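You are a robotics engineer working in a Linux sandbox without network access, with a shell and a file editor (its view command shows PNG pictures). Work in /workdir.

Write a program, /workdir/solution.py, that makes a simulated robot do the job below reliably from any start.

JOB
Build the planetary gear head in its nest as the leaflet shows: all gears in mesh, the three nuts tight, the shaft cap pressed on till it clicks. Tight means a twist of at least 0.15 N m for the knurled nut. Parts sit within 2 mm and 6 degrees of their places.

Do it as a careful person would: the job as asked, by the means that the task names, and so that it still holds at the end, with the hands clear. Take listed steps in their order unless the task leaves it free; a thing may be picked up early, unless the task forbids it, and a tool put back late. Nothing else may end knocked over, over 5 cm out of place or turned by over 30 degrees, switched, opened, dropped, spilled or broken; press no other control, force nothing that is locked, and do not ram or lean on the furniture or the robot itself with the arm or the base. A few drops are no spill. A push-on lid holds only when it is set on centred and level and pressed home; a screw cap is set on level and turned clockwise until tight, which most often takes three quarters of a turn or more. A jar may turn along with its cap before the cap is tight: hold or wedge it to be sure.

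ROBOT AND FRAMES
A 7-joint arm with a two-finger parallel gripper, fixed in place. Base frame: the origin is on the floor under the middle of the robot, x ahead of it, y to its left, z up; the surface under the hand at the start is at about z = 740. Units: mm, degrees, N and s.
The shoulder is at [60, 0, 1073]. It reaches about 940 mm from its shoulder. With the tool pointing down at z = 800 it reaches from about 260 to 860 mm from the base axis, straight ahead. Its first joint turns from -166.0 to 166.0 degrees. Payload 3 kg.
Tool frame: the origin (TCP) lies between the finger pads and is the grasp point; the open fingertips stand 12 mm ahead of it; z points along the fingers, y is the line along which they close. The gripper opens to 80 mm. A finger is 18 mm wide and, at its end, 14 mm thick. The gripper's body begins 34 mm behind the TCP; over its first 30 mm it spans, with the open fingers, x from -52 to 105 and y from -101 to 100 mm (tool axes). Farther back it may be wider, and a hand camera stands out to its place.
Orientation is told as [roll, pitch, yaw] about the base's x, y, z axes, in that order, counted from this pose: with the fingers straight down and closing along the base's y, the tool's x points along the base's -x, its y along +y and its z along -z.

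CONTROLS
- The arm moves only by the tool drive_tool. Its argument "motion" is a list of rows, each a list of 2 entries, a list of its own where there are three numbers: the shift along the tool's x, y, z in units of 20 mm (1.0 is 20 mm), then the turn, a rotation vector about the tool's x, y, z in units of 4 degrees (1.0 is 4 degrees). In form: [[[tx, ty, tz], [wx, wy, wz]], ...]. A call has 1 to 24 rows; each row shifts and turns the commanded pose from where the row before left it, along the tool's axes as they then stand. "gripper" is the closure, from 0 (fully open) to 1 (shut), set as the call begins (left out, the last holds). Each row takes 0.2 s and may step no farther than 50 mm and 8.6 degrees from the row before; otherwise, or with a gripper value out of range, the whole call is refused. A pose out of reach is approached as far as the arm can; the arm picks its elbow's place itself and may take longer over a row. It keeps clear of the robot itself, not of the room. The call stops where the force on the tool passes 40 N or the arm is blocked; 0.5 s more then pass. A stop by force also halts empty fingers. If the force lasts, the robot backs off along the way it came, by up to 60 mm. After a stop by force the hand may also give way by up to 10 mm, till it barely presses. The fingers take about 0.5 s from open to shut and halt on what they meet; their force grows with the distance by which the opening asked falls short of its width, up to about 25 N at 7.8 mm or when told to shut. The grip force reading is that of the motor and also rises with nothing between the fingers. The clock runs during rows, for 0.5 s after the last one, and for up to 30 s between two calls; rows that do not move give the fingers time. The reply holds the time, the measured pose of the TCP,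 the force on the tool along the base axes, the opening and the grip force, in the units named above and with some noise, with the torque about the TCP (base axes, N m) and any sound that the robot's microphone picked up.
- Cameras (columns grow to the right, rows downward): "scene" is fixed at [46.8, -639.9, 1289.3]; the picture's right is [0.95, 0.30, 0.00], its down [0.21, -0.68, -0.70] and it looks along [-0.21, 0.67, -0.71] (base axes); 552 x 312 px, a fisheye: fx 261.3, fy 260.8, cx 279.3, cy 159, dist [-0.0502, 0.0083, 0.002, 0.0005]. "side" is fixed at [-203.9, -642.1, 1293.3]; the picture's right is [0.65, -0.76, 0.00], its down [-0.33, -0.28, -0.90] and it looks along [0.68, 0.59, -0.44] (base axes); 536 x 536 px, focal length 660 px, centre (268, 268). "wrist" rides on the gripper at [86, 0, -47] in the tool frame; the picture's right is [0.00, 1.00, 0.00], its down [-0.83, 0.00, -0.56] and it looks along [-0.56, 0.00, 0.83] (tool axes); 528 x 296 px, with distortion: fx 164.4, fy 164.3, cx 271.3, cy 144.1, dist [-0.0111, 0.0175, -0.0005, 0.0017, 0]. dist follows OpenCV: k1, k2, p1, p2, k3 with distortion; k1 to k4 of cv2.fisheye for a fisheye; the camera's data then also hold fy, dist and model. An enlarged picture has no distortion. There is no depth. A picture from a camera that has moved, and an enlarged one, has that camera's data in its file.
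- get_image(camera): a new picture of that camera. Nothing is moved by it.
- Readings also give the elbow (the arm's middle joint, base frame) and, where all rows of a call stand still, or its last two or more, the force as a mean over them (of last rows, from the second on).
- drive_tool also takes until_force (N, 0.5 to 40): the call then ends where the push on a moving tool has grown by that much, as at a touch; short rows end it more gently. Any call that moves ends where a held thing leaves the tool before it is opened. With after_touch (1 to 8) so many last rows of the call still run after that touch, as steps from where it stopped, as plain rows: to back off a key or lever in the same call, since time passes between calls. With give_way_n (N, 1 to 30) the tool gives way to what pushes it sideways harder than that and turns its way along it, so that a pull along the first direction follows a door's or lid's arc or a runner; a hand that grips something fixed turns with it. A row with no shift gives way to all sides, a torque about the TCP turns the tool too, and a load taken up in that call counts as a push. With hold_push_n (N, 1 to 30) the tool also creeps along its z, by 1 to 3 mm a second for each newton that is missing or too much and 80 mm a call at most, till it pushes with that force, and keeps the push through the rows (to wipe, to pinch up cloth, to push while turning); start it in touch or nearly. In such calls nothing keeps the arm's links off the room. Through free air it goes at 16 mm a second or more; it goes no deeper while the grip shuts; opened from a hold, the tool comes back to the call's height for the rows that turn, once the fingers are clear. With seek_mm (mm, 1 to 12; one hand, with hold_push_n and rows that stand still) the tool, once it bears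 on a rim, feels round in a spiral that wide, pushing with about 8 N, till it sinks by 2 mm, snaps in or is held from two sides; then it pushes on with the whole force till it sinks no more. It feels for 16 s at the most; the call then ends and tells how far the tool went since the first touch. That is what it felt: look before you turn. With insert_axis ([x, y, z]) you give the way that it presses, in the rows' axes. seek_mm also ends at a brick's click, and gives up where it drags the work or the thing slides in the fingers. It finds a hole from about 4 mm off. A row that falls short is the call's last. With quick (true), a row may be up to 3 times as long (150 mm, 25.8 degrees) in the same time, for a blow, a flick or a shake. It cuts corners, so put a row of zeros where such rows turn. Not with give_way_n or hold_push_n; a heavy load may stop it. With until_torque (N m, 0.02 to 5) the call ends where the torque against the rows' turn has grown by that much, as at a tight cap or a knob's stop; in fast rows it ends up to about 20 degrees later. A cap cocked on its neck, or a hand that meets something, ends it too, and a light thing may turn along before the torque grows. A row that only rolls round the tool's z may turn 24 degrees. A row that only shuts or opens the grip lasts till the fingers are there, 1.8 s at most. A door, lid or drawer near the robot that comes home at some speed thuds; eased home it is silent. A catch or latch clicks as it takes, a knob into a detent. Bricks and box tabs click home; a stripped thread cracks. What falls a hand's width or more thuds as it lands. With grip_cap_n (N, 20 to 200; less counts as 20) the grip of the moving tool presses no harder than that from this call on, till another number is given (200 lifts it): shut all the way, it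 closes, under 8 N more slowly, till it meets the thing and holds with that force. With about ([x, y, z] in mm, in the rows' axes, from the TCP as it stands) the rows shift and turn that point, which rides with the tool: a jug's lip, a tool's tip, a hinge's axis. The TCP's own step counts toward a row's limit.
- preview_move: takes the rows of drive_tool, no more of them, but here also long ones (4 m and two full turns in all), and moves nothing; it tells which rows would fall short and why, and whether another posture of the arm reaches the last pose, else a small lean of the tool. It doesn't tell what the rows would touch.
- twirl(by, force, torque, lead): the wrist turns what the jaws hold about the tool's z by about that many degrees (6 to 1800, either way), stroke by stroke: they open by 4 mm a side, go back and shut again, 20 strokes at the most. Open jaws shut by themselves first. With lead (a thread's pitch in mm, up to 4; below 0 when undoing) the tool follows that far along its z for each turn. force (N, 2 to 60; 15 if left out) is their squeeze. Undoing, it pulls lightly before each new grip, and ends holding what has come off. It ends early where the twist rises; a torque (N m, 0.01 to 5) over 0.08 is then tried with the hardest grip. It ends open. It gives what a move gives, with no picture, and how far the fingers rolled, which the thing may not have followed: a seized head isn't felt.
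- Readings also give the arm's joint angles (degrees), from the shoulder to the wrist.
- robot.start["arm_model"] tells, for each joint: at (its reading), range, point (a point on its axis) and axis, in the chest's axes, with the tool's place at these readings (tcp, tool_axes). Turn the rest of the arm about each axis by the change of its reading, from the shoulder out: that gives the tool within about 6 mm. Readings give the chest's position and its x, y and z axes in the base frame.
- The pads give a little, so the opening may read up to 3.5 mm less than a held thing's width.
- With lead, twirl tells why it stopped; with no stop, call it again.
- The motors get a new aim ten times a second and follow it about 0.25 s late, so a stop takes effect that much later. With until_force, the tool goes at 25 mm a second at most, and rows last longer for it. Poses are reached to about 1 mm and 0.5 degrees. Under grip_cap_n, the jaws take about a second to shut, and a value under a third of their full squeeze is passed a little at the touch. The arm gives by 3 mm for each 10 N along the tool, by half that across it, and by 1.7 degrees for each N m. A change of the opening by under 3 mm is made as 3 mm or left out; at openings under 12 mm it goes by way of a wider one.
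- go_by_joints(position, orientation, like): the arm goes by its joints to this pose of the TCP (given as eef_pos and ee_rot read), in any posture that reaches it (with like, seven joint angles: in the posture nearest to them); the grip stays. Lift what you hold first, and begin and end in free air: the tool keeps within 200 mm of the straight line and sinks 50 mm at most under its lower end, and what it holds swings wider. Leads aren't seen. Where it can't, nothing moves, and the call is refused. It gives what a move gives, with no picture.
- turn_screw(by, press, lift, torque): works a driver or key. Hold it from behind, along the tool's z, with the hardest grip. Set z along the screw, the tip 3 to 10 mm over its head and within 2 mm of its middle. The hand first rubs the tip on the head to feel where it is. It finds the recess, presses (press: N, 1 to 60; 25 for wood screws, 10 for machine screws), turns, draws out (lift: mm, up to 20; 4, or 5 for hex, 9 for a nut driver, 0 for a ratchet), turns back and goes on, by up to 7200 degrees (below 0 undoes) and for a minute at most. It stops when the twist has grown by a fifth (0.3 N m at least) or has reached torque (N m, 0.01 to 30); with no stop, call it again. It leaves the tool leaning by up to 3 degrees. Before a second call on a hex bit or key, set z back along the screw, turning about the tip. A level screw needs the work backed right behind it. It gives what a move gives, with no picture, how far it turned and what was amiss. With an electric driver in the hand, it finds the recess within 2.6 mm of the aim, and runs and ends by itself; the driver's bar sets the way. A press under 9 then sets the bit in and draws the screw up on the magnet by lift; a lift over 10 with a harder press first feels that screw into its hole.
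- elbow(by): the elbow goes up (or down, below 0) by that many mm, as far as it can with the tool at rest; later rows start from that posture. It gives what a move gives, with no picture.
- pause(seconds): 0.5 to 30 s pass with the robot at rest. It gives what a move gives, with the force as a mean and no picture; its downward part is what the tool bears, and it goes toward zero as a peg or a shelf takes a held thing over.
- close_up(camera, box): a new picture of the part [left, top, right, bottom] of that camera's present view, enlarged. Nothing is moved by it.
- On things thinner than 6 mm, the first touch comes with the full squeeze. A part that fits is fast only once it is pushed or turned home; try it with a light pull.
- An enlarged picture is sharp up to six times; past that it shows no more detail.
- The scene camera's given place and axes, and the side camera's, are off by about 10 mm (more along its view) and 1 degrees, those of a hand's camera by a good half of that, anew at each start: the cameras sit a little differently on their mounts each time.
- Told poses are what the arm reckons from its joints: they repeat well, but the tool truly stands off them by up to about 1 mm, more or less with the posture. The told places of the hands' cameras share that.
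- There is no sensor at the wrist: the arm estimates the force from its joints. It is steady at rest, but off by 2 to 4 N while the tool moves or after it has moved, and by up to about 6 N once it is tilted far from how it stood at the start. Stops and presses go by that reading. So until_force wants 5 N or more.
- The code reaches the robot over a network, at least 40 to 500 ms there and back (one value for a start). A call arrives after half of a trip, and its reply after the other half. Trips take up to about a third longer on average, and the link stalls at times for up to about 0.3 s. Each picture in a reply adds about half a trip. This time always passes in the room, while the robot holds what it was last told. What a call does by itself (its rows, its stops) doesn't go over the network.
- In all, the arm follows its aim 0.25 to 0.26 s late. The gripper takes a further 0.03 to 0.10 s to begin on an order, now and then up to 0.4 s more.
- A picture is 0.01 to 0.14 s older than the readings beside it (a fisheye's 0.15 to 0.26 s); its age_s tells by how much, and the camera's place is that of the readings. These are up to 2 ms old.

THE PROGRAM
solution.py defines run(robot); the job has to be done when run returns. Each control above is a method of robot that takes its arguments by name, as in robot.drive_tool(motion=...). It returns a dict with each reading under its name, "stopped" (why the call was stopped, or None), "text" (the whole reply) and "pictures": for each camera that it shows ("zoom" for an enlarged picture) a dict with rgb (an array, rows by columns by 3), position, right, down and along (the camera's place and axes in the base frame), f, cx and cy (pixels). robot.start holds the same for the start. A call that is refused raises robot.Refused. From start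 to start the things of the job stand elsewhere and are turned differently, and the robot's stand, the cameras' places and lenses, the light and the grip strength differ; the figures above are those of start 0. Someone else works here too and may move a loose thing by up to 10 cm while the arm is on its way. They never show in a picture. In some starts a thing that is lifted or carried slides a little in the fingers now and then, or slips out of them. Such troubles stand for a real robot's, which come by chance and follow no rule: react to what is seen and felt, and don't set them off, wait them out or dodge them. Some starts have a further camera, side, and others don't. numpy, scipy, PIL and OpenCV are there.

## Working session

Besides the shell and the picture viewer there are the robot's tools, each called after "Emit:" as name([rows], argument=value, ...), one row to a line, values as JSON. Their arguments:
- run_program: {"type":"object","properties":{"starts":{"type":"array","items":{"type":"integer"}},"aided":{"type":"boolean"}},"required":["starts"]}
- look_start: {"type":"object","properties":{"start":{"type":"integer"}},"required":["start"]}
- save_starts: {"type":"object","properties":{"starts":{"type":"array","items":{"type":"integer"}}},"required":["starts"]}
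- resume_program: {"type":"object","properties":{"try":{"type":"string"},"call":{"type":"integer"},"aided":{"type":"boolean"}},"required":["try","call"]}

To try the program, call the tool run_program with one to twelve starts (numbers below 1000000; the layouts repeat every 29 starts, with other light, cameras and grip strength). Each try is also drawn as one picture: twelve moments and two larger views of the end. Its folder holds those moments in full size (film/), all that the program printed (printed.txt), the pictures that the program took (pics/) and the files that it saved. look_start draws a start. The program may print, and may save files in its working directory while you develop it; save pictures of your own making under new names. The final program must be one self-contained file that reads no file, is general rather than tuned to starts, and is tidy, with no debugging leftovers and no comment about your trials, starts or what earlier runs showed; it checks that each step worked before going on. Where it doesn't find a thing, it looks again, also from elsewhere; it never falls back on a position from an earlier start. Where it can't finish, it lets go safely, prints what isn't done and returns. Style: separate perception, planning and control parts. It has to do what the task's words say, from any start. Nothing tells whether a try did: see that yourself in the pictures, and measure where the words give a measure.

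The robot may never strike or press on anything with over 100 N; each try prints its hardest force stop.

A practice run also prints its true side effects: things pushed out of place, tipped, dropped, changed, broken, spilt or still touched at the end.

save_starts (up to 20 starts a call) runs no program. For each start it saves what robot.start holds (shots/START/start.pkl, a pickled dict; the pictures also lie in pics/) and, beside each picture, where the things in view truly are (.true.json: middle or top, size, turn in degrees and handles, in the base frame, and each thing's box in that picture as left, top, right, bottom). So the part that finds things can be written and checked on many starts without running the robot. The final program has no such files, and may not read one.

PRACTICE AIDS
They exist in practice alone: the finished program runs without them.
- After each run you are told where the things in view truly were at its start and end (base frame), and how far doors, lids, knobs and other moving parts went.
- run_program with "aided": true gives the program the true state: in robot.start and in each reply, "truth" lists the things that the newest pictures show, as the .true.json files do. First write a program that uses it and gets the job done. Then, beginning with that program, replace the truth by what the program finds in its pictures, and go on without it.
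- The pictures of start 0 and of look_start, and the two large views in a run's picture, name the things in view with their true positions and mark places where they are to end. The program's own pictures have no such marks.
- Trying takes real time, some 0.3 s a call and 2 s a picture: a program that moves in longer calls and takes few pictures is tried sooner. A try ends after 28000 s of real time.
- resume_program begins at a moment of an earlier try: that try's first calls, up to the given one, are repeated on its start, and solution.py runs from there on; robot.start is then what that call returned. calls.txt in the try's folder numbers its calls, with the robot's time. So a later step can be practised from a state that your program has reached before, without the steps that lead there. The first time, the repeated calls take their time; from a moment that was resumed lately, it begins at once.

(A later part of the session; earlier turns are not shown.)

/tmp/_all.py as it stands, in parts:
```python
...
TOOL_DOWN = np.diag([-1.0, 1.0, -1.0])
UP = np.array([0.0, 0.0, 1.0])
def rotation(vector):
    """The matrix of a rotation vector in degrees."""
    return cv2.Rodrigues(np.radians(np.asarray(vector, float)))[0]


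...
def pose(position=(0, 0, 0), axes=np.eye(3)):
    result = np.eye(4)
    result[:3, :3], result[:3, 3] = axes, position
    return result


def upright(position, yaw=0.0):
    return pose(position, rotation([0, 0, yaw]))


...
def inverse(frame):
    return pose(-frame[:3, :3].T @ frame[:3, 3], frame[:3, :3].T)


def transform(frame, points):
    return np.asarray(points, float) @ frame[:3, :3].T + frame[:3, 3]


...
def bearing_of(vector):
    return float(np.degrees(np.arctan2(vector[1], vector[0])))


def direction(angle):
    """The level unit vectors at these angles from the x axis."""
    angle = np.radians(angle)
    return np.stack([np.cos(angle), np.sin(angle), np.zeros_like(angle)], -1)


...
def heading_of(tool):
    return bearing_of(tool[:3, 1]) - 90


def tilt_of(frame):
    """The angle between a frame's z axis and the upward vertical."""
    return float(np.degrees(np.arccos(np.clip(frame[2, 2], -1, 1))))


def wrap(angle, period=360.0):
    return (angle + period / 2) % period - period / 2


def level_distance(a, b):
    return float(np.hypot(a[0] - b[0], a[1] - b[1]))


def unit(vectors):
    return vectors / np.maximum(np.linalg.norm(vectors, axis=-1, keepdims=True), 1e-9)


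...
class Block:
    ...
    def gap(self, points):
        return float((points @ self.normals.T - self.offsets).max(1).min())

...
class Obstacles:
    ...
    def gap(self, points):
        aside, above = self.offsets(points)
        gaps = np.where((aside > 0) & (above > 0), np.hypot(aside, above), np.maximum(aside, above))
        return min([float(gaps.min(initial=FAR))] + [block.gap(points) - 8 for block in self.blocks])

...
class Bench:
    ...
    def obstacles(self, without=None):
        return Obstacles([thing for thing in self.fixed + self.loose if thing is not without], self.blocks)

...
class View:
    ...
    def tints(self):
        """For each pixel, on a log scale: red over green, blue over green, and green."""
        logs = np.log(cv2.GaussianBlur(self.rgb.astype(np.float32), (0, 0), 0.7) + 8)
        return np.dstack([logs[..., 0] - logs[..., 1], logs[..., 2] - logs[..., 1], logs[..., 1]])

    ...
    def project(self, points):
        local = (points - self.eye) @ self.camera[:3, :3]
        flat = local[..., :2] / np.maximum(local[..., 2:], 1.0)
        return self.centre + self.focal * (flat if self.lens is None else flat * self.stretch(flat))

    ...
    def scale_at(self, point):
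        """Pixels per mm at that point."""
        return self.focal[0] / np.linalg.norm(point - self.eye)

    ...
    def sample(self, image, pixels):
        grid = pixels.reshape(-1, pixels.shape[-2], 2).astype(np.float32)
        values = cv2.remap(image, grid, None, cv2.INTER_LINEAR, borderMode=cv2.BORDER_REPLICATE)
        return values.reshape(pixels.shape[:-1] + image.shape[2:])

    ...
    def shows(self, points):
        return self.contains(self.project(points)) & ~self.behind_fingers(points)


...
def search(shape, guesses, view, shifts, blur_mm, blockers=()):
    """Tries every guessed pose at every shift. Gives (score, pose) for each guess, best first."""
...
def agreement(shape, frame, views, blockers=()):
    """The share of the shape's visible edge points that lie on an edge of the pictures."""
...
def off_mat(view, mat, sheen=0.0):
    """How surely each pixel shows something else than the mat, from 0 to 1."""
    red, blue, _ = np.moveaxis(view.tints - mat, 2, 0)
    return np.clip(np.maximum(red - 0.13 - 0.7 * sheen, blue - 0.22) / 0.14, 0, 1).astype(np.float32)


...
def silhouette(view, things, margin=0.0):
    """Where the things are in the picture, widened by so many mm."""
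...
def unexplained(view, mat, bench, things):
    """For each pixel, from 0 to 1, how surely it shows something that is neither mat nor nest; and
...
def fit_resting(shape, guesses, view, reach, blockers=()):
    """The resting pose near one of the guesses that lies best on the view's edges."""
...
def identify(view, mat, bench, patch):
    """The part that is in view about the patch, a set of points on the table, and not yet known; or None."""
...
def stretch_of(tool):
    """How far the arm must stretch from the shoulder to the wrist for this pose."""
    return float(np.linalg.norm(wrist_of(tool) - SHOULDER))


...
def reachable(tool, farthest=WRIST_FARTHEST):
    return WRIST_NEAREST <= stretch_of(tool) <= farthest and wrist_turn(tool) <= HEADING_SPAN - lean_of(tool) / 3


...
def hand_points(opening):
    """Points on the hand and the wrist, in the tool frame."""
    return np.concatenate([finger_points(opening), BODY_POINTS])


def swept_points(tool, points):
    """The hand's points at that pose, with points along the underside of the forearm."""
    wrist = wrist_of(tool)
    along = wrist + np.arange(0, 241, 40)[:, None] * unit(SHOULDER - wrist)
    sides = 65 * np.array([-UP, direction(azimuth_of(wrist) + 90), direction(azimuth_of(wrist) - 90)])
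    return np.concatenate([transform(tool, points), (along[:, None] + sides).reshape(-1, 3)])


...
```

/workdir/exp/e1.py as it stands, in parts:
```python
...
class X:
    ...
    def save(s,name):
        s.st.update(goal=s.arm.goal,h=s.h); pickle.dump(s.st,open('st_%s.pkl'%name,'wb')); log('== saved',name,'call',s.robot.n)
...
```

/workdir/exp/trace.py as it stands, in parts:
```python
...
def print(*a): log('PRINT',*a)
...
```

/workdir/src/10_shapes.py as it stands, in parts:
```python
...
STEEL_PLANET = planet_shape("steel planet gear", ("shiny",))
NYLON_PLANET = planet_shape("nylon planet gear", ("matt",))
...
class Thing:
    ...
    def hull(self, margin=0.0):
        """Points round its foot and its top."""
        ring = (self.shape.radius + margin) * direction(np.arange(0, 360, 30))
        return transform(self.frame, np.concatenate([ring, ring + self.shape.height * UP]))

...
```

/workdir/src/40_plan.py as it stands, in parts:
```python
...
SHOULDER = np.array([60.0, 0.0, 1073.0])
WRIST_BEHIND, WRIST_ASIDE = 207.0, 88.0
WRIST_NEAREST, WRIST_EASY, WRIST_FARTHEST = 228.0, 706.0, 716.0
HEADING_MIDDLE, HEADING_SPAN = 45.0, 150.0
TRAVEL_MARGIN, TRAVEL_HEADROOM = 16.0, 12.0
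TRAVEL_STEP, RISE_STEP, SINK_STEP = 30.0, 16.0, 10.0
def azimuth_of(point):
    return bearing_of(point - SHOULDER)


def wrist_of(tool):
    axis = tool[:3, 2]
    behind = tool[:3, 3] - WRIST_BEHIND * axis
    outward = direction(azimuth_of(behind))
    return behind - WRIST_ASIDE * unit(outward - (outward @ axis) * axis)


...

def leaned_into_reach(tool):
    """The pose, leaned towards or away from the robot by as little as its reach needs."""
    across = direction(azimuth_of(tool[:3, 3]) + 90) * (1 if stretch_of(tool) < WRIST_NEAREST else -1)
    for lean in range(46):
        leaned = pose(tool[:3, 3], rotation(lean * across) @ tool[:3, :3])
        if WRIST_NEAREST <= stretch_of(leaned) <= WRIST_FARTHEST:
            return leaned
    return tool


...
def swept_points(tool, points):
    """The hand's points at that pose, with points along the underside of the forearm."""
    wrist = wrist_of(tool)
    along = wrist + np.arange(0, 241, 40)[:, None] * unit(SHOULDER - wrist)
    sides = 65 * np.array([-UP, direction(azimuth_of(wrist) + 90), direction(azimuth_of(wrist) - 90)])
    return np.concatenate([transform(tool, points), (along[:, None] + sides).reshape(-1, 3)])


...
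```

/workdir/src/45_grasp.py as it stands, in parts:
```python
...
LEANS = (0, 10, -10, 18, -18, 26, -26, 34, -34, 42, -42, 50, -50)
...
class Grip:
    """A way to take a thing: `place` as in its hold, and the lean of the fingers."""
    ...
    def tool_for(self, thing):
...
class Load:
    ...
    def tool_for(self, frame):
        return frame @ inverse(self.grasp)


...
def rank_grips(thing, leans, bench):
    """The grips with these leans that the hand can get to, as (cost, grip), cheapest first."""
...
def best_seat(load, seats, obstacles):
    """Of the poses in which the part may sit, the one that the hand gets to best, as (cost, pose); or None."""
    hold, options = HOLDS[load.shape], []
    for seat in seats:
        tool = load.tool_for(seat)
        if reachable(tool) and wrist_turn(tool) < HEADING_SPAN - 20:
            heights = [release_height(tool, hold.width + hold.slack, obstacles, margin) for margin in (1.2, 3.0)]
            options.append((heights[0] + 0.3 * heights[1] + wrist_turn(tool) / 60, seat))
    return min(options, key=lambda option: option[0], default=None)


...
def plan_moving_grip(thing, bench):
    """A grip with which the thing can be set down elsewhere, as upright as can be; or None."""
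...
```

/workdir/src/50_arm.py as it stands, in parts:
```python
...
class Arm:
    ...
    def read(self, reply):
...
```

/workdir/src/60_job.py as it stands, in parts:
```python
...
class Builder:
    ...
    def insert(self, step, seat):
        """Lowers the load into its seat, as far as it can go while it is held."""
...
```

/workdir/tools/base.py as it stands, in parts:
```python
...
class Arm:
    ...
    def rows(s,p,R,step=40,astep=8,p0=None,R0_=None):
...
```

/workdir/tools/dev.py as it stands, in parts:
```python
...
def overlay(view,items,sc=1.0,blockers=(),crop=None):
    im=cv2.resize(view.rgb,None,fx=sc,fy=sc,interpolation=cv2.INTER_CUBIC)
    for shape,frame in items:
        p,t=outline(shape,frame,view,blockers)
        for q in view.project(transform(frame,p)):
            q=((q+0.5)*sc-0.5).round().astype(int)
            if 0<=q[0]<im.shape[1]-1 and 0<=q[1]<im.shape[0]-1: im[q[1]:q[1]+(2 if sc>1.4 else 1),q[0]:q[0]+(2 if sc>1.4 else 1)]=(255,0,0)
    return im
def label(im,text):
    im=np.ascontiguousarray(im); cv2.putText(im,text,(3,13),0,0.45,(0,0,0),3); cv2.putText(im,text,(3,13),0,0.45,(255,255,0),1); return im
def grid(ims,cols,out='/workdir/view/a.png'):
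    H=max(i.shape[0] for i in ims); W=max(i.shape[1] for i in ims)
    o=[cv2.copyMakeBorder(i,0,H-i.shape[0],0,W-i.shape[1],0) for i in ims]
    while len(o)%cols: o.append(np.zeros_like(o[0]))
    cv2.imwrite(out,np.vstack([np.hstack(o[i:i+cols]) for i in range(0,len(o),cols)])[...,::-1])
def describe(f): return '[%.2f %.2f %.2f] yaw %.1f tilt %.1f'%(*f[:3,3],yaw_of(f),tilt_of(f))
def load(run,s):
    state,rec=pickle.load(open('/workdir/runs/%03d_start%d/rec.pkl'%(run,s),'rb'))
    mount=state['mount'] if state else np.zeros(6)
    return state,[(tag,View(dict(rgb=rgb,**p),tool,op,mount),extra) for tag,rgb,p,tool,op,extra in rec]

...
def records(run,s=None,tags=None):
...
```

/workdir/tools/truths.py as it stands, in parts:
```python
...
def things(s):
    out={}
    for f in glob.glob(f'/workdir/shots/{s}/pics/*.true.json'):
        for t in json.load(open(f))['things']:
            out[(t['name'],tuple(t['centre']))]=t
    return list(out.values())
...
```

```bash
cd /workdir && cat > tools/idd.py <<'E'
exec(open('/workdir/tools/dev.py').read())
def explain(r):
    v=r.views[0]; bench,mat=r.bench,r.mat; patch=r.extra[0]
    g=globals(); ol,oc=g['likeness'],g['colour_of']; rows=[]
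    def lk(thing,view,own,hidden):
        s=ol(thing,view,own,hidden); strange,h=unexplained(view,mat,bench,bench.fixed+bench.loose)
        rows.append((s,thing,agreement(thing.shape,thing.frame,[view]),oc(thing,view,mat,strange,h))); return s
    g['likeness']=lk
    try: res=identify(v,mat,bench,patch)
    finally: g['likeness']=ol
    for s,t,a,c in sorted(rows,key=lambda x:-x[0])[:4]: print('   %.2f'%s,t.shape.name,describe(t.frame),'agree %.2f'%a,c)
    return res
if __name__=='__main__':
    ims=[]
    for a in sys.argv[1:]:
        run,s,shots=a.split(':'); shots=[int(x) for x in shots.split(',')]
        for r in records(int(run),int(s),('identify',)):
            if r.shot in shots:
                shots.remove(r.shot); print(a,r.shot,r.extra[0].mean(0)); t=explain(r); print('  ->',t and t.shape.name)
                ims.append(label(overlay(r.views[0],[(t.shape,t.frame)] if t else []),str(r.shot)))
    grid(ims,2)
E
grep -A1 -m2 'look_closely.*None' runs/028_start7/out.txt | grep shot; grep -B1 -A1 'score 0.12' runs/028_start7/out.txt | grep shot;  grep -A1 'score 0.00' runs/028_start21/out.txt | grep shot; grep -A8 -m1 'STEP tall' runs/028_start0/out.txt >/dev/null; grep -A22 'not where it was just now; try' runs/028_start7/out.txt | grep -E 'identify|vanish' | head -3; grep -A22 'not where it was just now; try' runs/028_start21/out.txt | grep -E 'identify|vanish' | head -3
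```

```text
  shot 68 id look_closely
  shot 71 id look_closely
  shot 32 measure
  shot 34 measure
  identify look_closely [556.19 241.69] -> tall ring gear [509.21 276.51 740.30] yaw 93.5 tilt 0.0
  identify look_closely [413.49 228.12] -> None
  identify scan [429.03 153.14] -> steel planet gear [428.05 154.08 740.40] yaw -0.0 tilt 0.0
```

```bash
cd /workdir && python3 tools/idd.py 28:7:68,71 28:0:28,33
```

```text
28:7:68,71 68 [ 571.97 -351.79  740.3 ]
   0.57 nylon planet gear [571.93 -351.89 740.30] yaw -0.0 tilt 0.0 agree 0.64 shiny
   0.15 nylon planet gear [566.40 -344.70 751.85] yaw 126.1 tilt 90.3 agree 0.25 shiny
   0.12 input pinion [582.12 -350.51 752.14] yaw -12.5 tilt 97.1 agree 0.28 shiny
   0.12 input pinion [574.91 -354.57 740.30] yaw 0.0 tilt 0.0 agree 0.18 shiny
  -> None
28:7:68,71 71 [ 572.31 -351.8   740.3 ]
   0.60 nylon planet gear [571.89 -352.05 740.30] yaw -0.0 tilt 0.0 agree 0.67 shiny
   0.16 input pinion [580.69 -346.01 752.06] yaw 16.0 tilt 96.9 agree 0.36 shiny
   0.15 nylon planet gear [577.70 -359.77 751.80] yaw 110.7 tilt 90.0 agree 0.28 shiny
   0.14 input pinion [574.13 -355.43 740.30] yaw -0.0 tilt 0.0 agree 0.21 shiny
  -> None
28:0:28,33 28 [486.04 212.01 740.9 ]
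   0.13 holder [499.33 208.33 740.90] yaw 43.5 tilt 0.0 agree 0.22 black
   0.05 short ring gear [481.01 193.40 740.90] yaw 65.2 tilt 0.0 agree 0.14 shiny
   0.05 tall ring gear [480.77 190.51 740.90] yaw 69.5 tilt 0.0 agree 0.12 black
  -> None
28:0:28,33 33 [465.1  188.55 740.9 ]
   0.12 holder [484.54 194.92 740.90] yaw -32.5 tilt 0.0 agree 0.17 shiny
   0.10 input pinion [478.38 191.46 752.46] yaw -150.5 tilt 96.8 agree 0.25 matt
   0.08 bearing [505.88 197.05 756.90] yaw 35.2 tilt 90.2 agree 0.14 shiny
   0.06 tall ring gear [468.56 225.05 740.90] yaw 117.7 tilt 0.0 agree 0.18 black
  -> None
```

View /workdir/view/a.png

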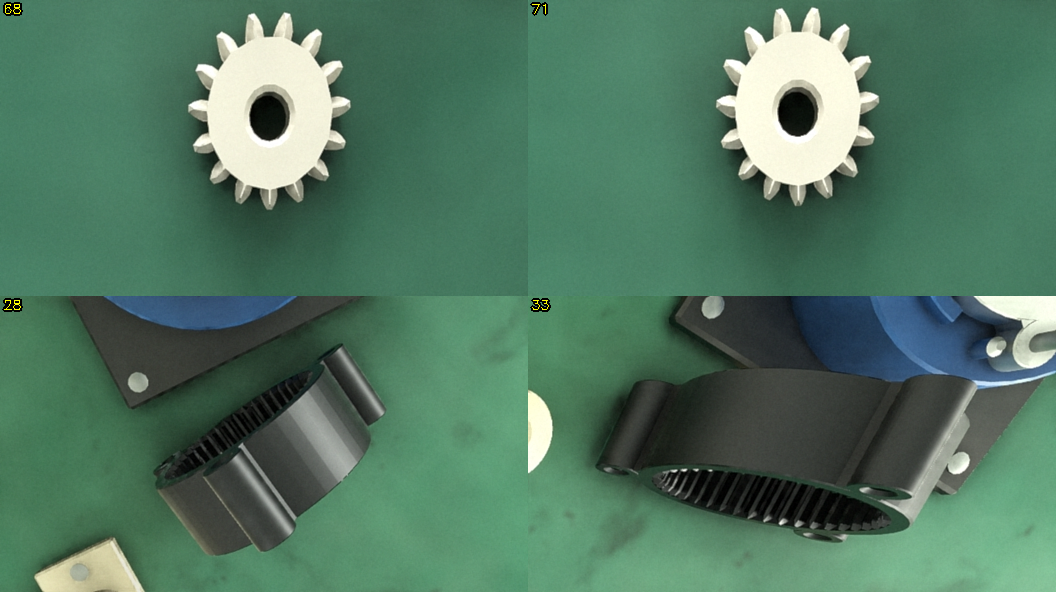

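```bash
cd /workdir && sed -n 1,30p tools/truths.py | cut -c1-160; sed -n 1,30p tools/id3.py | cut -c1-200; ls runs | grep -E '^02[1-5]' | tr '\n' ' '; ls shots | tr '\n' ' '
```

```text
import json, glob, numpy as np, collections
def things(s):
    out={}
    for f in glob.glob(f'/workdir/shots/{s}/pics/*.true.json'):
        for t in json.load(open(f))['things']:
            out[(t['name'],tuple(t['centre']))]=t
    return list(out.values())
if __name__=='__main__':
    st=collections.defaultdict(list)
    for s in range(32):
        T=things(s)
        c=collections.Counter(t['name'] for t in T)
        r=[np.hypot(*t['centre'][:2]) for t in T]; a=[np.degrees(np.arctan2(t['centre'][1],t['centre'][0])) for t in T]
        print(s,len(T),'r %.0f-%.0f'%(min(r),max(r)),'az %.0f..%.0f'%(min(a),max(a)),'z',min(t['foot_top_z'][0] for t in T),[(t['name'],t['tilt'],t['foot_top_z'
        for t in T: st[t['name']].append((tuple(t['size']),t['tilt'],tuple(t['foot_top_z']), tuple(k for k in t if k not in('name','centre','size','yaw','tilt',
    for k,v in st.items(): print(k,collections.Counter(v))
exec(open('/workdir/tools/id1.py').read().split("if __name__")[0])
R=pickle.load(open('/tmp/R.pkl','rb')); out={}
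byname={s.name:s for s in SH}; D={}
ims=[]
for name in ('steel planet gear','nylon planet gear'):
    sh=byname[name]; rows=[]
    for r in R[name]:
        s,i=int(r[0]),int(r[1])
        if s not in D: D={s:load(25,s)}
        st,rec=D[s]; b=bench_of(st); mat=st['mat']; v,e=rec[i][1:]; m=e[0].mean(0)
        f=fit_resting(sh,[upright(v.ground(v.project(m),746)-6*UP)],v,8); f=fit_resting(sh,[f],v,2); th=Thing(sh,f)
        tints=colours(v); strange=off_mat(v,mat)
        border=silhouette(v,[th],14.)&~silhouette(v,[th],4.)&(strange<.2); loc=np.median(tints[border],0)
        eye=transform(inverse(f),v.eye); a=bearing_of(eye)+np.arange(-70,71,3); P=(10.8*direction(a))[None]+np.arange(2,9.1,1)[:,None,None]*UP
        side=v.sample(tints,v.project(transform(f,P))).reshape(-1,3)-loc
        a=np.arange(0,360,5); top=v.sample(tints,v.project(transform(f,6.5*direction(a)+12*UP))[None])[0]-loc
        w=tints[silhouette(v,[th])]-loc; rows.append([r[2],np.percentile(side[:,0],20),np.median(side[:,0]-side[:,1]),np.percentile(w[:,0],15),np.percentile(w[:,0],15)/np.percentile(w[:,0],75),np.perc
        if r[2]<14 or (name[0]=='s' and rows[-1][5]>0) or (name[0]=='n' and rows[-1][5]<0.35): 
            c=v.project(th.middle).astype(int); ims.append(label(cv2.resize(v.rgb[max(0,c[1]-70):c[1]+70,c[0]-70:c[0]+70],(200,200)),'%s %d %.0f %.2f'%(name[0],s,r[2],rows[-1][5])))
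    rows=np.array(rows); print(name,'angle side(r b g) top sideR sideR-topR')
    for lo,hi in ((0,15),(15,25),(25,50)):
        k=rows[(rows[:,0]>=lo)&(rows[:,0]<hi)]; print(lo,hi,len(k),k.min(0),k.max(0))
grid(ims[:28],7)
021_start0 022_start0 023_start0 024_start10 024_start4 025_start12 025_start13 025_start14 025_start15 025_start17 025_start2 025_start21 025_start27 025_start4 025_start7 025_start8 025_start9 0 1 10 11 12 13 14 15 16 17 18 19 2 20 21 22 23 24 25 26 27 28 29 3 30 31 4 5 6 7 8 9 
```

```bash
cd /workdir && cat > tools/pl.py <<'E'
exec(open('/workdir/tools/dev.py').read())
from truths import things
def truth_at(s,p):
    T=[t for t in things(s%29) if 'planet' in t['name'] and np.hypot(t['centre'][0]-p[0],t['centre'][1]-p[1])<8]
    return T[0]['name'][0] if T else None
def planet_views(runs):
    for d in runs:
        run,s=int(d.split('/')[-1][:3]),int(d.split('start')[1])
        if run==25:
            st,rec=load(25,s); mat=st['mat']
            T=[t for t in things(s) if 'planet' in t['name']]
            for tag,v,e in rec:
                if v.lens is not None: continue
                for t in T:
                    p=np.array([*t['centre'][:2],740.]); th=Thing(STEEL_PLANET,upright(p))
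                    if v.shows(th.hull(3)).all() and v.scale_at(p)>2.0:
                        f=fit_resting(STEEL_PLANET,[th.frame],v,8)
                        if f is not None and agreement(STEEL_PLANET,f,[v])>0.4: yield s,t['name'][0],v,mat,f
        else:
            n=0
            for r in records(run,s,('identify',)):
                p=r.extra[0].mean(0); v=r.views[0]
                T=[t for t in things(s%29) if 'planet' in t['name'] and np.hypot(t['centre'][0]-p[0],t['centre'][1]-p[1])<15]
                if T:
                    f=fit_resting(STEEL_PLANET,[upright([*T[0]['centre'][:2],r.bench.table])],v,8)
                    if f is not None and agreement(STEEL_PLANET,f,[v])>0.4: yield s,T[0]['name'][0],v,r.mat,f
if __name__=='__main__':
    out=[]
    for s,k,v,mat,f in planet_views(sorted(glob.glob('/workdir/runs/02[578]_*'))):
        th=Thing(STEEL_PLANET,f); strange=off_mat(v,mat)
        border=silhouette(v,[th],14.)&~silhouette(v,[th],4.)&(strange<.2); loc=np.median(v.tints[border],0)
        a=np.arange(0,360,5); P=np.concatenate([r*direction(a)+12*UP for r in (5,6,7,8)])
        top=v.sample(v.tints,v.project(transform(f,P))[None])[0]
        P=np.concatenate([r*direction(np.arange(0,360,2))+11.5*UP for r in (9.8,10.3,10.8)])
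        teeth=v.sample(v.tints,v.project(transform(f,P))[None])[0]
        ang=np.degrees(np.arccos(unit(v.eye-th.middle)[2]))
        c=v.project(th.middle); R=16*v.scale_at(th.middle); M=np.array([[50/R,0,50-c[0]*50/R],[0,50/R,50-c[1]*50/R]])
        out.append(dict(s=s,k=k,ang=ang,top=np.median(top,0),sd=top.std(0),loc=loc,mat=mat,teeth=teeth,w=v.tints[silhouette(v,[th])],im=cv2.warpAffine(v.rgb,M,(100,100)),raw=np.median(v.sample(v.rgb,v.project(transform(f,6.5*direction(a)+12*UP))[None])[0],0)))
    pickle.dump(out,open('/tmp/pl.pkl','wb')); print(len(out))
E
cd tools && python3 pl.py && cat > pl2.py <<'E'
exec(open('/workdir/tools/dev.py').read())
O=pickle.load(open('/tmp/pl.pkl','rb'))
import matplotlib; matplotlib.use('Agg'); import matplotlib.pyplot as plt
fig,ax=plt.subplots(2,3,figsize=(15,8)); ax=ax.ravel()
for k,c in (('s','b'),('n','r')):
    o=[x for x in O if x['k']==k]; d=np.array([x['top']-x['loc'] for x in o]); ang=np.array([x['ang'] for x in o])
    ax[0].scatter(d[:,0]-d[:,1],d[:,2],c=c,s=8); ax[0].set_title('r-b vs g')
    ax[1].scatter(ang,[np.percentile(x['w'][:,0]-x['loc'][0],15)/np.percentile(x['w'][:,0]-x['loc'][0],75) for x in o],c=c,s=8); ax[1].set_title('old')
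    ax[2].scatter(d[:,0],d[:,1],c=c,s=8); ax[2].set_title('r,b')
    ax[3].scatter([x['top'][0]-x['top'][1] for x in o],[x['sd'][2] for x in o],c=c,s=8); ax[3].set_title('abs r-b, sd')
    ax[4].scatter(ang,[np.percentile(x['teeth'][:,2],90)-x['top'][2] for x in o],c=c,s=8); ax[4].set_title('teeth hi - top')
    ax[5].scatter([x['s'] for x in o],d[:,2],c=c,s=8); ax[5].set_title('g by start')
plt.tight_layout(); plt.savefig('/workdir/view/a.png',dpi=90)
E
python3 pl2.py
```

```text
Traceback (most recent call last):
  File "/workdir/tools/pl.py", line 29, in <module>
    for s,k,v,mat,f in planet_views(sorted(glob.glob('/workdir/runs/02[578]_*'))):
                       ~~~~~~~~~~~~^^^^^^^^^^^^^^^^^^^^^^^^^^^^^^^^^^^^^^^^^^^^^^
  File "/workdir/tools/pl.py", line 10, in planet_views
    st,rec=load(25,s); mat=st['mat']
                           ~~^^^^^^^
TypeError: 'NoneType' object is not subscriptable
python3.13: can't open file '/workdir/tools/pl2.py': [Errno 2] No such file or directory
```

```bash
cd /workdir/tools && sed -i "s/st,rec=load(25,s); mat=st\['mat'\]/st,rec=load(25,s)\n            if not st: continue\n            mat=st['mat']/" pl.py && python3 pl.py; cat > pl2.py <<'E'
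exec(open('/workdir/tools/dev.py').read())
O=pickle.load(open('/tmp/pl.pkl','rb'))
def scatter(fx,title,size=420):
    P=np.array([fx(x) for x in O]); lo,hi=P.min(0),P.max(0); im=np.full((size,size,3),255,np.uint8)
    for x,p in zip(O,P):
        q=(p-lo)/(hi-lo)*(size-40)+20; cv2.circle(im,(int(q[0]),size-int(q[1])),2,(0,0,255) if x['k']=='s' else (255,0,0),-1)
    cv2.putText(im,'%s x %.2f..%.2f y %.2f..%.2f'%(title,lo[0],hi[0],lo[1],hi[1]),(3,13),0,0.42,(0,0,0),1); cv2.rectangle(im,(0,0),(size-1,size-1),(0,0,0)); return im
d=lambda x:x['top']-x['loc']
if __name__=='__main__':
  grid([scatter(lambda x:(d(x)[0]-d(x)[1],d(x)[2]),'r-b,g'),
   scatter(lambda x:(x['ang'],np.percentile(x['w'][:,0]-x['loc'][0],15)/np.percentile(x['w'][:,0]-x['loc'][0],75)),'old'),
   scatter(lambda x:d(x)[:2],'r,b'),scatter(lambda x:(x['top'][0]-x['top'][1],x['sd'][2]),'abs r-b,sd'),
   scatter(lambda x:(x['ang'],np.percentile(x['teeth'][:,2],90)-x['top'][2]),'teeth hi'),scatter(lambda x:(x['s'],x['top'][0]-x['top'][1]),'abs r-b by start')],3)
E
python3 pl2.py
```

```text
220
```

View /workdir/view/a.png

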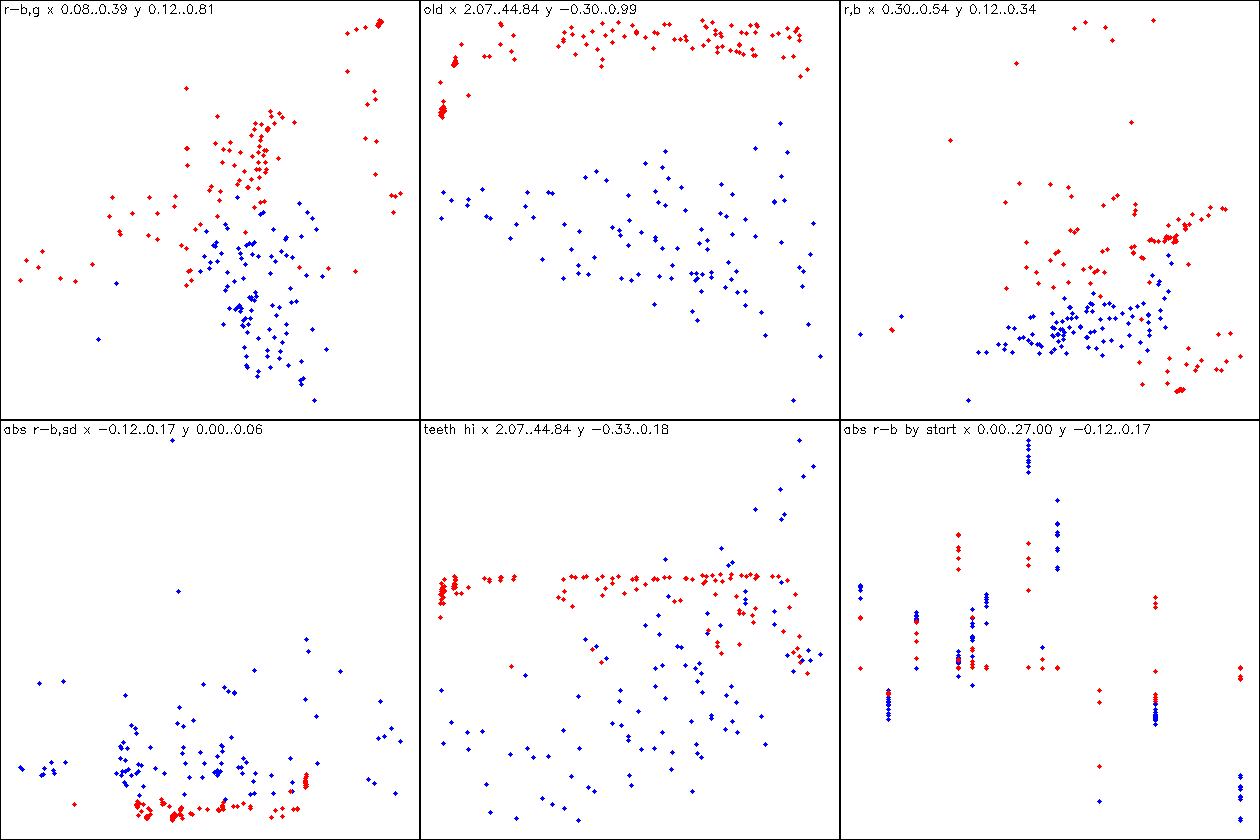

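```bash
cd /workdir && cat > tools/g1.py <<'E'
exec(open('/workdir/tools/dev.py').read())
r=list(records(28,21,('seated',)))[-1]; b=r.bench
print([(describe(inverse(b.nest)@t.frame),t.shape.name) for t in b.loose if t.shape is NYLON_PLANET], b.blocks[1].offsets)
for t in b.loose:
    if t.shape is NYLON_PLANET:
        print(describe(t.frame), len(rank_grips(t,LEANS,b)), plan_moving_grip(t,b))
        ob=b.obstacles(without=t)
        for lean in (0,10,18,26,34,42,50,-18,-34,-50):
            row=[]
            for h in range(6,360,36):
                tool=Grip((h,0),lean).tool_for(t)
                row.append('%s%.0f/%.0f'%('+' if reachable(tool) else '-',stretch_of(tool),ob.gap(swept_points(tool,hand_points(34)))))
            print(lean,' '.join(row))
E
python3 tools/g1.py; grep leaflet runs/028_start21/out.txt; grep -m1 cal runs/028_start21/out.txt | cut -c1-100; python3 - <<'E'
from PIL import Image
im=Image.open('/workdir/runs/028_start21/film.png'); print(im.size); im.crop((640,620,1280,980)).resize((960,540)).save('/workdir/view/a.png')
E
```

```text
[('[297.66 -193.75 0.00] yaw -0.0 tilt 0.0', 'nylon planet gear'), ('[248.89 -416.23 0.00] yaw -0.0 tilt 0.0', 'nylon planet gear')] [-367.56 1025.    980.63  398.62   41.38]
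[857.94 -193.26 740.40] yaw -0.0 tilt 0.0 0 None
0 -741/-38 -741/-24 -741/9 -741/-8 -741/-38 -741/-38 -741/-24 -741/-39 -741/-33 -741/-38
10 +710/-35 -723/-13 -743/27 -764/5 -776/-31 -776/-43 -762/-38 -741/-53 -721/-45 +710/-48
18 +690/-33 +711/-4 -747/30 -784/16 -806/-26 -805/-46 -781/-61 -743/-61 +708/-50 +689/-52
26 +673/-31 +701/2 -752/30 -805/22 -838/-22 -836/-49 -801/-65 -747/-67 +698/-58 +672/-54
34 +661/-30 +694/6 -758/30 -826/28 -869/-19 -867/-49 -821/-68 -752/-73 +689/-71 +659/-58
42 +653/-28 +689/11 -766/30 -848/30 -900/-22 -897/-49 -842/-82 -758/-79 +684/-82 +652/-58
50 +651/-26 +687/15 -775/30 -870/30 -930/-42 -927/-54 -863/-93 -766/-82 +681/-87 +650/-60
-18 -805/-46 -781/-61 -743/-47 +708/-47 +689/-52 -690/-33 -711/-7 -747/-21 -784/-17 -806/-26
-34 -867/-49 -821/-68 -752/-64 +689/-71 +659/-58 -661/-30 -694/6 -758/3 -826/4 -869/-19
-50 -927/-54 -863/-93 -766/-79 +681/-87 +650/-60 -651/-26 -687/15 -775/30 -870/30 -930/-42
[809.24 -415.75 740.40] yaw -0.0 tilt 0.0 16 Grip(place=(138, 0.0), lean=-26)
0 -776/30 -776/30 -776/30 -776/30 -776/30 -776/30 -776/30 -776/30 -776/30 -776/30
10 -750/30 -766/30 -788/30 -806/30 -813/30 -807/30 -789/30 -768/30 -750/30 -744/30
18 -731/23 -760/30 -799/30 -832/30 -845/30 -833/30 -801/30 -762/30 -733/30 -722/30
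26 -717/15 -756/30 -811/30 -858/30 -877/30 -860/30 -814/30 -759/30 -718/30 +704/28
34 +705/12 -754/30 -824/30 -885/30 -909/30 -887/30 -828/30 -757/30 +707/30 +691/18
42 +697/7 -753/30 -838/30 -911/30 -941/27 -914/18 -842/30 -757/30 +699/30 +684/10
50 +692/9 -755/16 -852/30 -937/30 -972/7 -941/-5 -858/30 -760/27 +694/30 +683/8
-18 -833/30 -801/30 -762/30 -733/30 -722/30 -731/30 -760/30 -799/30 -832/30 -845/30
-34 -887/30 -828/30 -757/30 +707/30 +691/30 -705/30 -754/30 -824/30 -885/30 -909/30
-50 -941/-5 -858/30 -760/27 +694/30 -683/9 -692/14 -755/16 -852/30 -937/30 -972/7
  leaflet ('[210.04 111.61 0.00] yaw -4.8 tilt 0.0', np.float64(218.0))
  leaflet ('[202.94 113.58 0.00] yaw -4.9 tilt 0.0', np.float64(220.0))
  cal [ 6.73 -3.5  -5.89 -0.11 -0.14  0.37] [560.21 0.39 740.00] yaw 0.0 tilt 0.0 ['0.97', '0.93', '
(1280, 1000)
```

View /workdir/view/a.png

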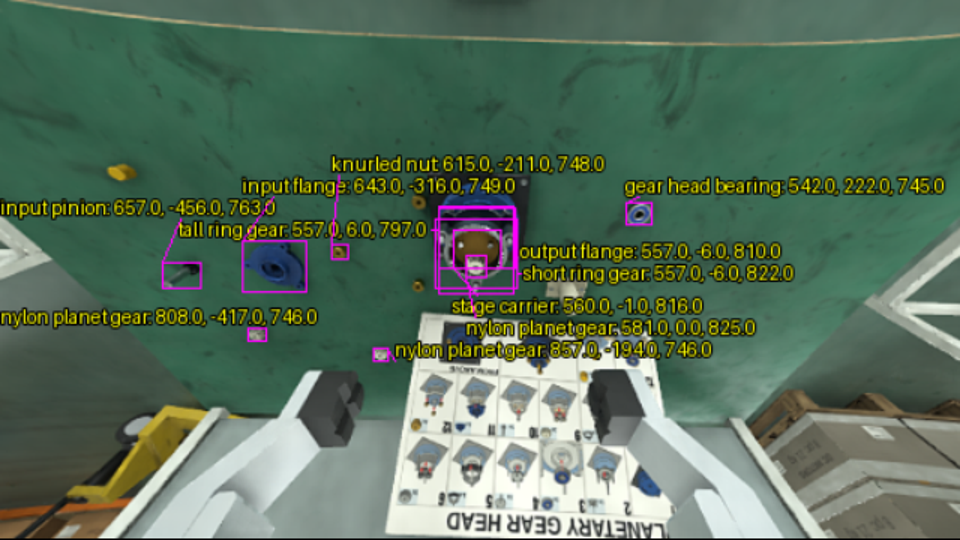

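```bash
cd /workdir && python3 - <<'E'
import pickle
s=pickle.load(open('shots/21/start.pkl','rb'))
m=s['arm_model']
print(m if not isinstance(m,dict) else '\n'.join('%s %s'%kv for kv in m.items()))
print(s['joint angles'],s['eef_pos'],s['ee_rot'],s['chest position'])
import glob
print({tuple(round(x) for x in pickle.load(open(f,'rb'))['chest position']) for f in glob.glob('shots/*/start.pkl')})
E
cat tools/reach.py | head -40
```

```text
at [1.34, -28.07, -47.76, 134.97, -22.3, 66.41, -33.55]
range [[-164.0, 164.0], [-99.0, 99.0], [-164.0, 164.0], [6.0, 174.0], [-164.0, 164.0], [-33.0, 179.0], [-209.0, 119.0]]
point [[60.0, 0.0, 0.0], [60.0, 0.0, 0.0], [-88.7, -3.5, 278.8], [-38.3, -63.4, 304.9], [263.3, -300.7, 221.3], [263.3, -300.7, 221.3], [336.7, -349.3, 114.4]]
axis [[0.0, 0.0, 1.0], [-0.0234, 0.9997, 0.0], [-0.4704, -0.011, 0.8824], [0.6374, 0.6873, 0.3484], [0.7642, -0.506, -0.3998], [0.5523, 0.8337, 0.0006], [0.0006, 0.0002, -1.0]]
slides [False, False, False, False, False, False, False]
tcp [336.8, -349.2, 14.4]
tool_axes [[-1.0, -0.0004, -0.0006], [-0.0004, 1.0, 0.0002], [0.0006, 0.0002, -1.0]]
[1.3, -28.1, -47.8, 135.0, -22.3, 66.4, -33.5] [336.8, -348.9, 1087.3] [0.0, 0.0, 0.0] [0.1, 0.0, 1073.1]
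{(0, 0, 1073)}
from truths import *
A=[]
for s in range(29):
    T=things(s)
    for t in T:
        x,y=t['centre'][:2]; A.append((np.hypot(x-60,y),s,t['name'],x,y))
A.sort()
for a in A[:14]+A[-40:]: print('%.0f'%a[0],a[1:])
```

```bash
cd /workdir && cat > tools/c2.py <<'E'
exec(open('/workdir/tools/dev.py').read())
ims=[]
for r in records(28,0,('identify','measure')):
    p=r.extra[0] if r.tag=='identify' else None
    if r.tag=='measure' and r.extra[0]=='tall ring gear' or r.tag=='identify' and r.shot>=28 and level_distance(p.mean(0),(486,202))<60 and len(ims)<6:
        v=r.views[-1]; print(r.shot,v.eye)
        if all(np.linalg.norm(v.eye-e)>30 for e,_ in ims): ims.append((v.eye,label(cv2.resize((255*(v.rgb/255.)**0.55).astype(np.uint8),None,fx=1.4,fy=1.4,interpolation=cv2.INTER_CUBIC),str(r.shot))))
grid([i for _,i in ims],2)
E
python3 tools/c2.py
```

```text
25 [404.43 189.46 839.55]
28 [ 458.22  137.69 1063.79]
33 [ 700.34  333.67 1063.58]
38 [ 373.56   95.09 1063.28]
43 [460.31 201.06 932.66]
45 [ 459.75   99.91 1063.79]
```

View /workdir/view/a.png

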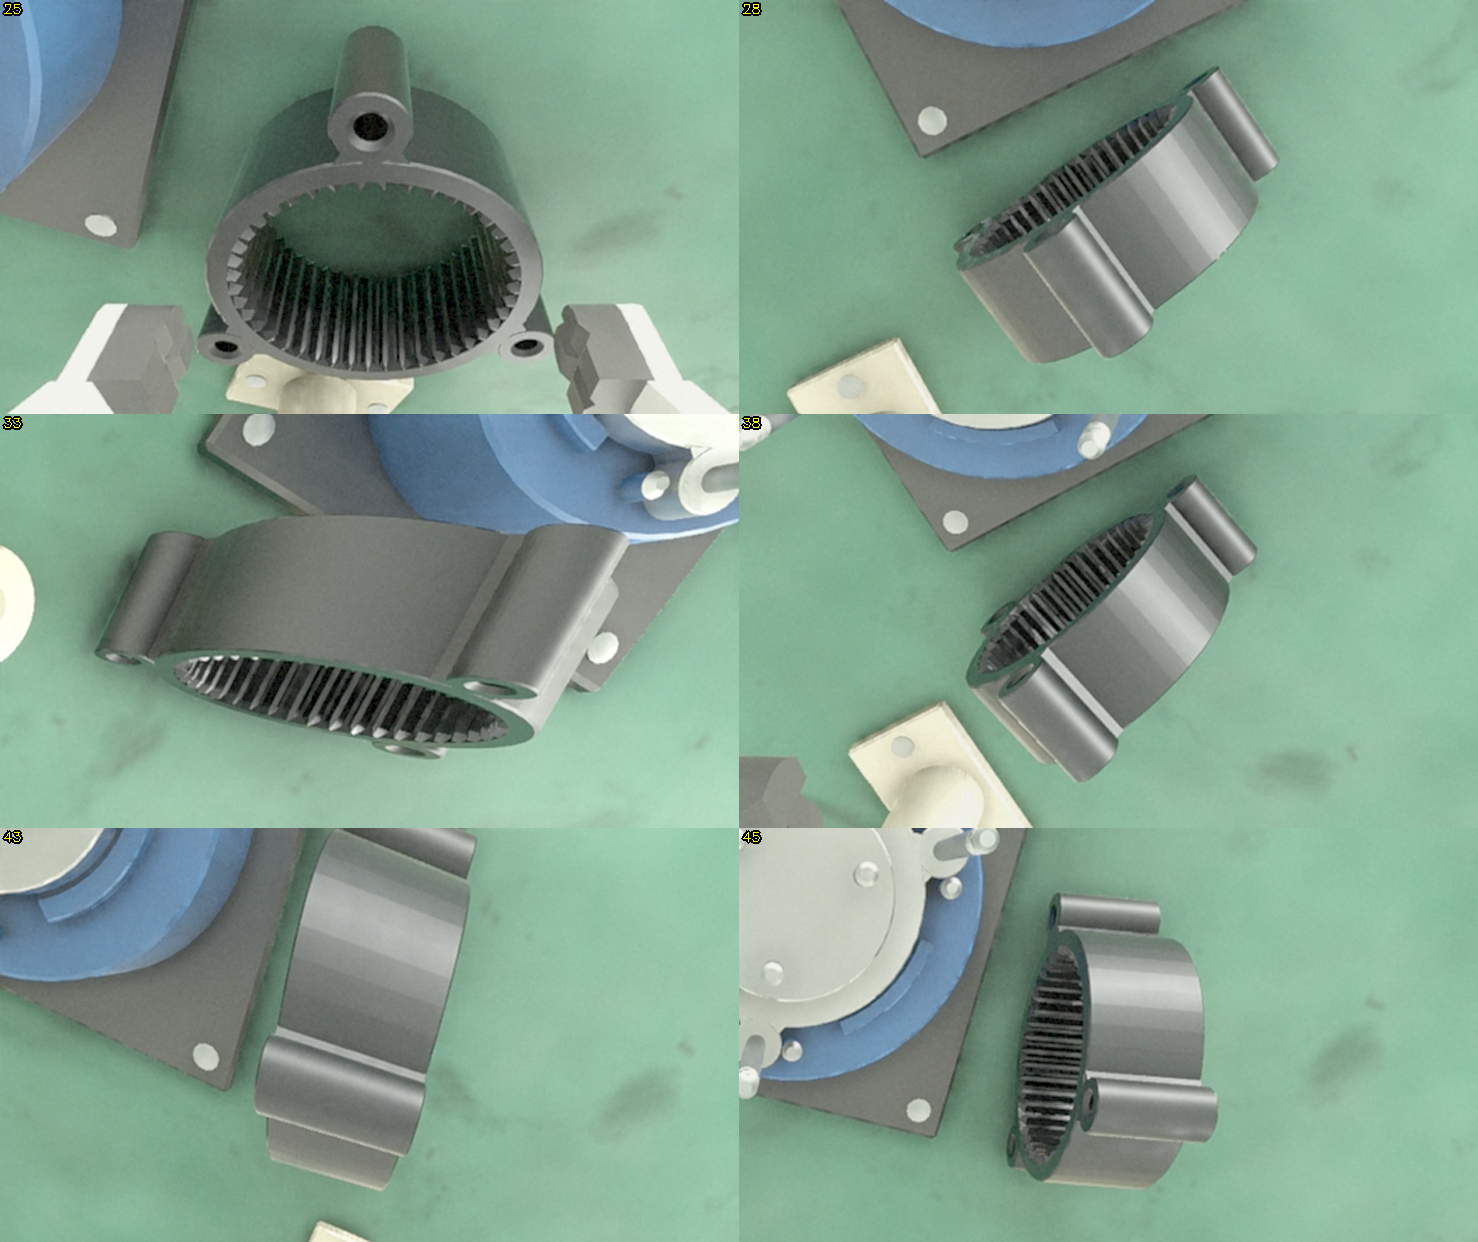

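```bash
cd /workdir && cat > tools/ed.py <<'E'
def sub(p,a,b):
    p='/workdir/src/'+p if '/' not in p else p
    s=open(p).read(); assert s.count(a)==1,(p,a[:70],s.count(a)); open(p,'w').write(s.replace(a,b))
def between(p,a,b,new):
    p='/workdir/src/'+p if '/' not in p else p
    s=open(p).read(); assert s.count(a)==1,(p,a,s.count(a)); i=s.index(a); j=s.index(b,i) if b else len(s); open(p,'w').write(s[:i]+new+s[j:])
E
cat > /tmp/e.py <<'E'
import sys; sys.path.insert(0,'/workdir/tools')
from ed import *
between('40_plan.py','def wrist_of(tool):','def leaned_into_reach','''def arm_posture(tool):
    """The arm at this pose with its elbow up: the wrist's place, and the angles of its fifth and last joint."""
    axis = tool[:3, 2]
    behind = tool[:3, 3] - WRIST_BEHIND * axis
    outward = direction(azimuth_of(behind))
    for _ in range(4):
        reach = behind - WRIST_ASIDE * outward - SHOULDER
        stretch, ahead, left = np.linalg.norm(reach), *direction(bearing_of(reach) + np.array([0, 90]))
        spread = np.clip((stretch ** 2 + FOREARM ** 2 - UPPER_ARM ** 2) / (2 * stretch * FOREARM), -1, 1)
        pitch = np.arcsin(reach[2] / stretch) - np.arccos(spread) - np.radians(FOREARM_KINK)
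        hinge = np.cross(np.cos(pitch) * ahead + np.sin(pitch) * UP, axis)
        hinge = np.copysign(1, hinge @ left) * hinge + 0.03 * left
        outward = unit(np.cross(axis, hinge))
    twist = np.degrees(np.arccos(np.clip(unit(hinge) @ left, -1, 1)))
    roll = np.degrees(np.arctan2(outward @ tool[:3, 1], -outward @ tool[:3, 0]))
    return behind - WRIST_ASIDE * outward, twist, ROLL_MIDDLE + wrap(roll - ROLL_MIDDLE)


def stretch_of(tool):
    """How far the arm must stretch from the shoulder to the wrist for this pose."""
    return float(np.linalg.norm(arm_posture(tool)[0] - SHOULDER))


def wrist_turn(tool):
    """How far the last joint stands from the middle of its range."""
    return abs(arm_posture(tool)[2] - ROLL_MIDDLE)


def split_pose(tool):
    """A tool pose as its heading, counted from the arm's azimuth, and the tilt laid over that."""
    across = np.cross(-UP, tool[:3, 2])
    tilt = unit(across) * np.degrees(np.arctan2(np.linalg.norm(across), -tool[2, 2]))
    heading = heading_of(pose(axes=rotation(-tilt) @ tool[:3, :3])) - azimuth_of(tool[:3, 3])
    roll = arm_posture(tool)[2]
    return wrap(heading + roll) - roll, tilt


def lean_of(tool):
    return 180 - tilt_of(tool)


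def reachable(tool, farthest=WRIST_FARTHEST):
    wrist, twist, roll = arm_posture(tool)
    return (WRIST_NEAREST <= np.linalg.norm(wrist - SHOULDER) <= farthest
            and twist < WIDEST_TWIST and abs(roll - ROLL_MIDDLE) <= ROLL_SPAN)


''')
sub('40_plan.py','''HEADING_MIDDLE, HEADING_SPAN = 45.0, 150.0
''','''UPPER_ARM, FOREARM, FOREARM_KINK = 326.6, 392.8, 12.1
ROLL_MIDDLE, ROLL_SPAN, WIDEST_TWIST = -45.0, 150.0, 80.0
''')
sub('40_plan.py','wrist = wrist_of(tool)','wrist = arm_posture(tool)[0]')
s=open('/workdir/src/45_grasp.py').read().replace('HEADING_SPAN','ROLL_SPAN'); open('/workdir/src/45_grasp.py','w').write(s)
E
python3 /tmp/e.py; cat > tools/k1.py <<'E'
exec(open('/workdir/tools/dev.py').read())
import re
rows=[]
for f in glob.glob('/workdir/runs/02[5-9]*/out.txt'):
    for l in open(f):
        m=re.search(r't\d+ \[([^\]]*)\] \[([^\]]*)\].*J3=(-?\d+) J7=(-?\d+)',l)
        if m:
            p,e=[np.array(m.group(i).split(),float) for i in (1,2)]
            t=pose(p,Rotation.from_euler('xyz',e,degrees=True).as_matrix()@TOOL_DOWN); w,tw,roll=arm_posture(t)
            rows.append((int(m.group(3)),int(m.group(4)),roll,tw,lean_of(t),np.linalg.norm(w-SHOULDER)))
R=np.array(rows)
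for lo,hi in((0,3),(3,10),(10,25),(25,99)):
  for l0,l1 in ((0,5),(5,90)):
    k=R[(abs(R[:,0])>=lo)&(abs(R[:,0])<hi)&(R[:,4]>=l0)&(R[:,4]<l1)]; d=wrap(k[:,1]-k[:,2])
    print(lo,hi,l0,len(k),np.percentile(abs(d),[50,90,100]),'twist max %.0f stretch %.0f..%.0f'%(k[:,3].max(),k[:,5].min(),k[:,5].max()))
t0=time.time(); [arm_posture(t) for _ in range(200)]; print((time.time()-t0)/200)
E
python3 tools/k1.py; python3 tools/g1.py | grep Grip
```

```text
0 3 0 254 [ 0.38  2.72 21.73] twist max 5 stretch 250..495
0 3 5 112 [0.53 1.23 2.05] twist max 35 stretch 232..714
3 10 0 258 [ 2.06  6.2  24.16] twist max 4 stretch 233..683
3 10 5 324 [1.58 3.41 7.44] twist max 37 stretch 230..715
10 25 0 379 [ 5.28 10.21 16.98] twist max 5 stretch 233..695
10 25 5 740 [ 4.74  8.37 27.79] twist max 45 stretch 230..707
25 99 0 36 [ 7.21 11.19 17.33] twist max 1 stretch 261..692
25 99 5 250 [ 7.51 16.9  30.31] twist max 46 stretch 230..706
0.00027387738227844236
[857.94 -193.26 740.40] yaw -0.0 tilt 0.0 6 Grip(place=(222, 0.0), lean=-42)
[809.24 -415.75 740.40] yaw -0.0 tilt 0.0 22 Grip(place=(138, 0.0), lean=-26)
```

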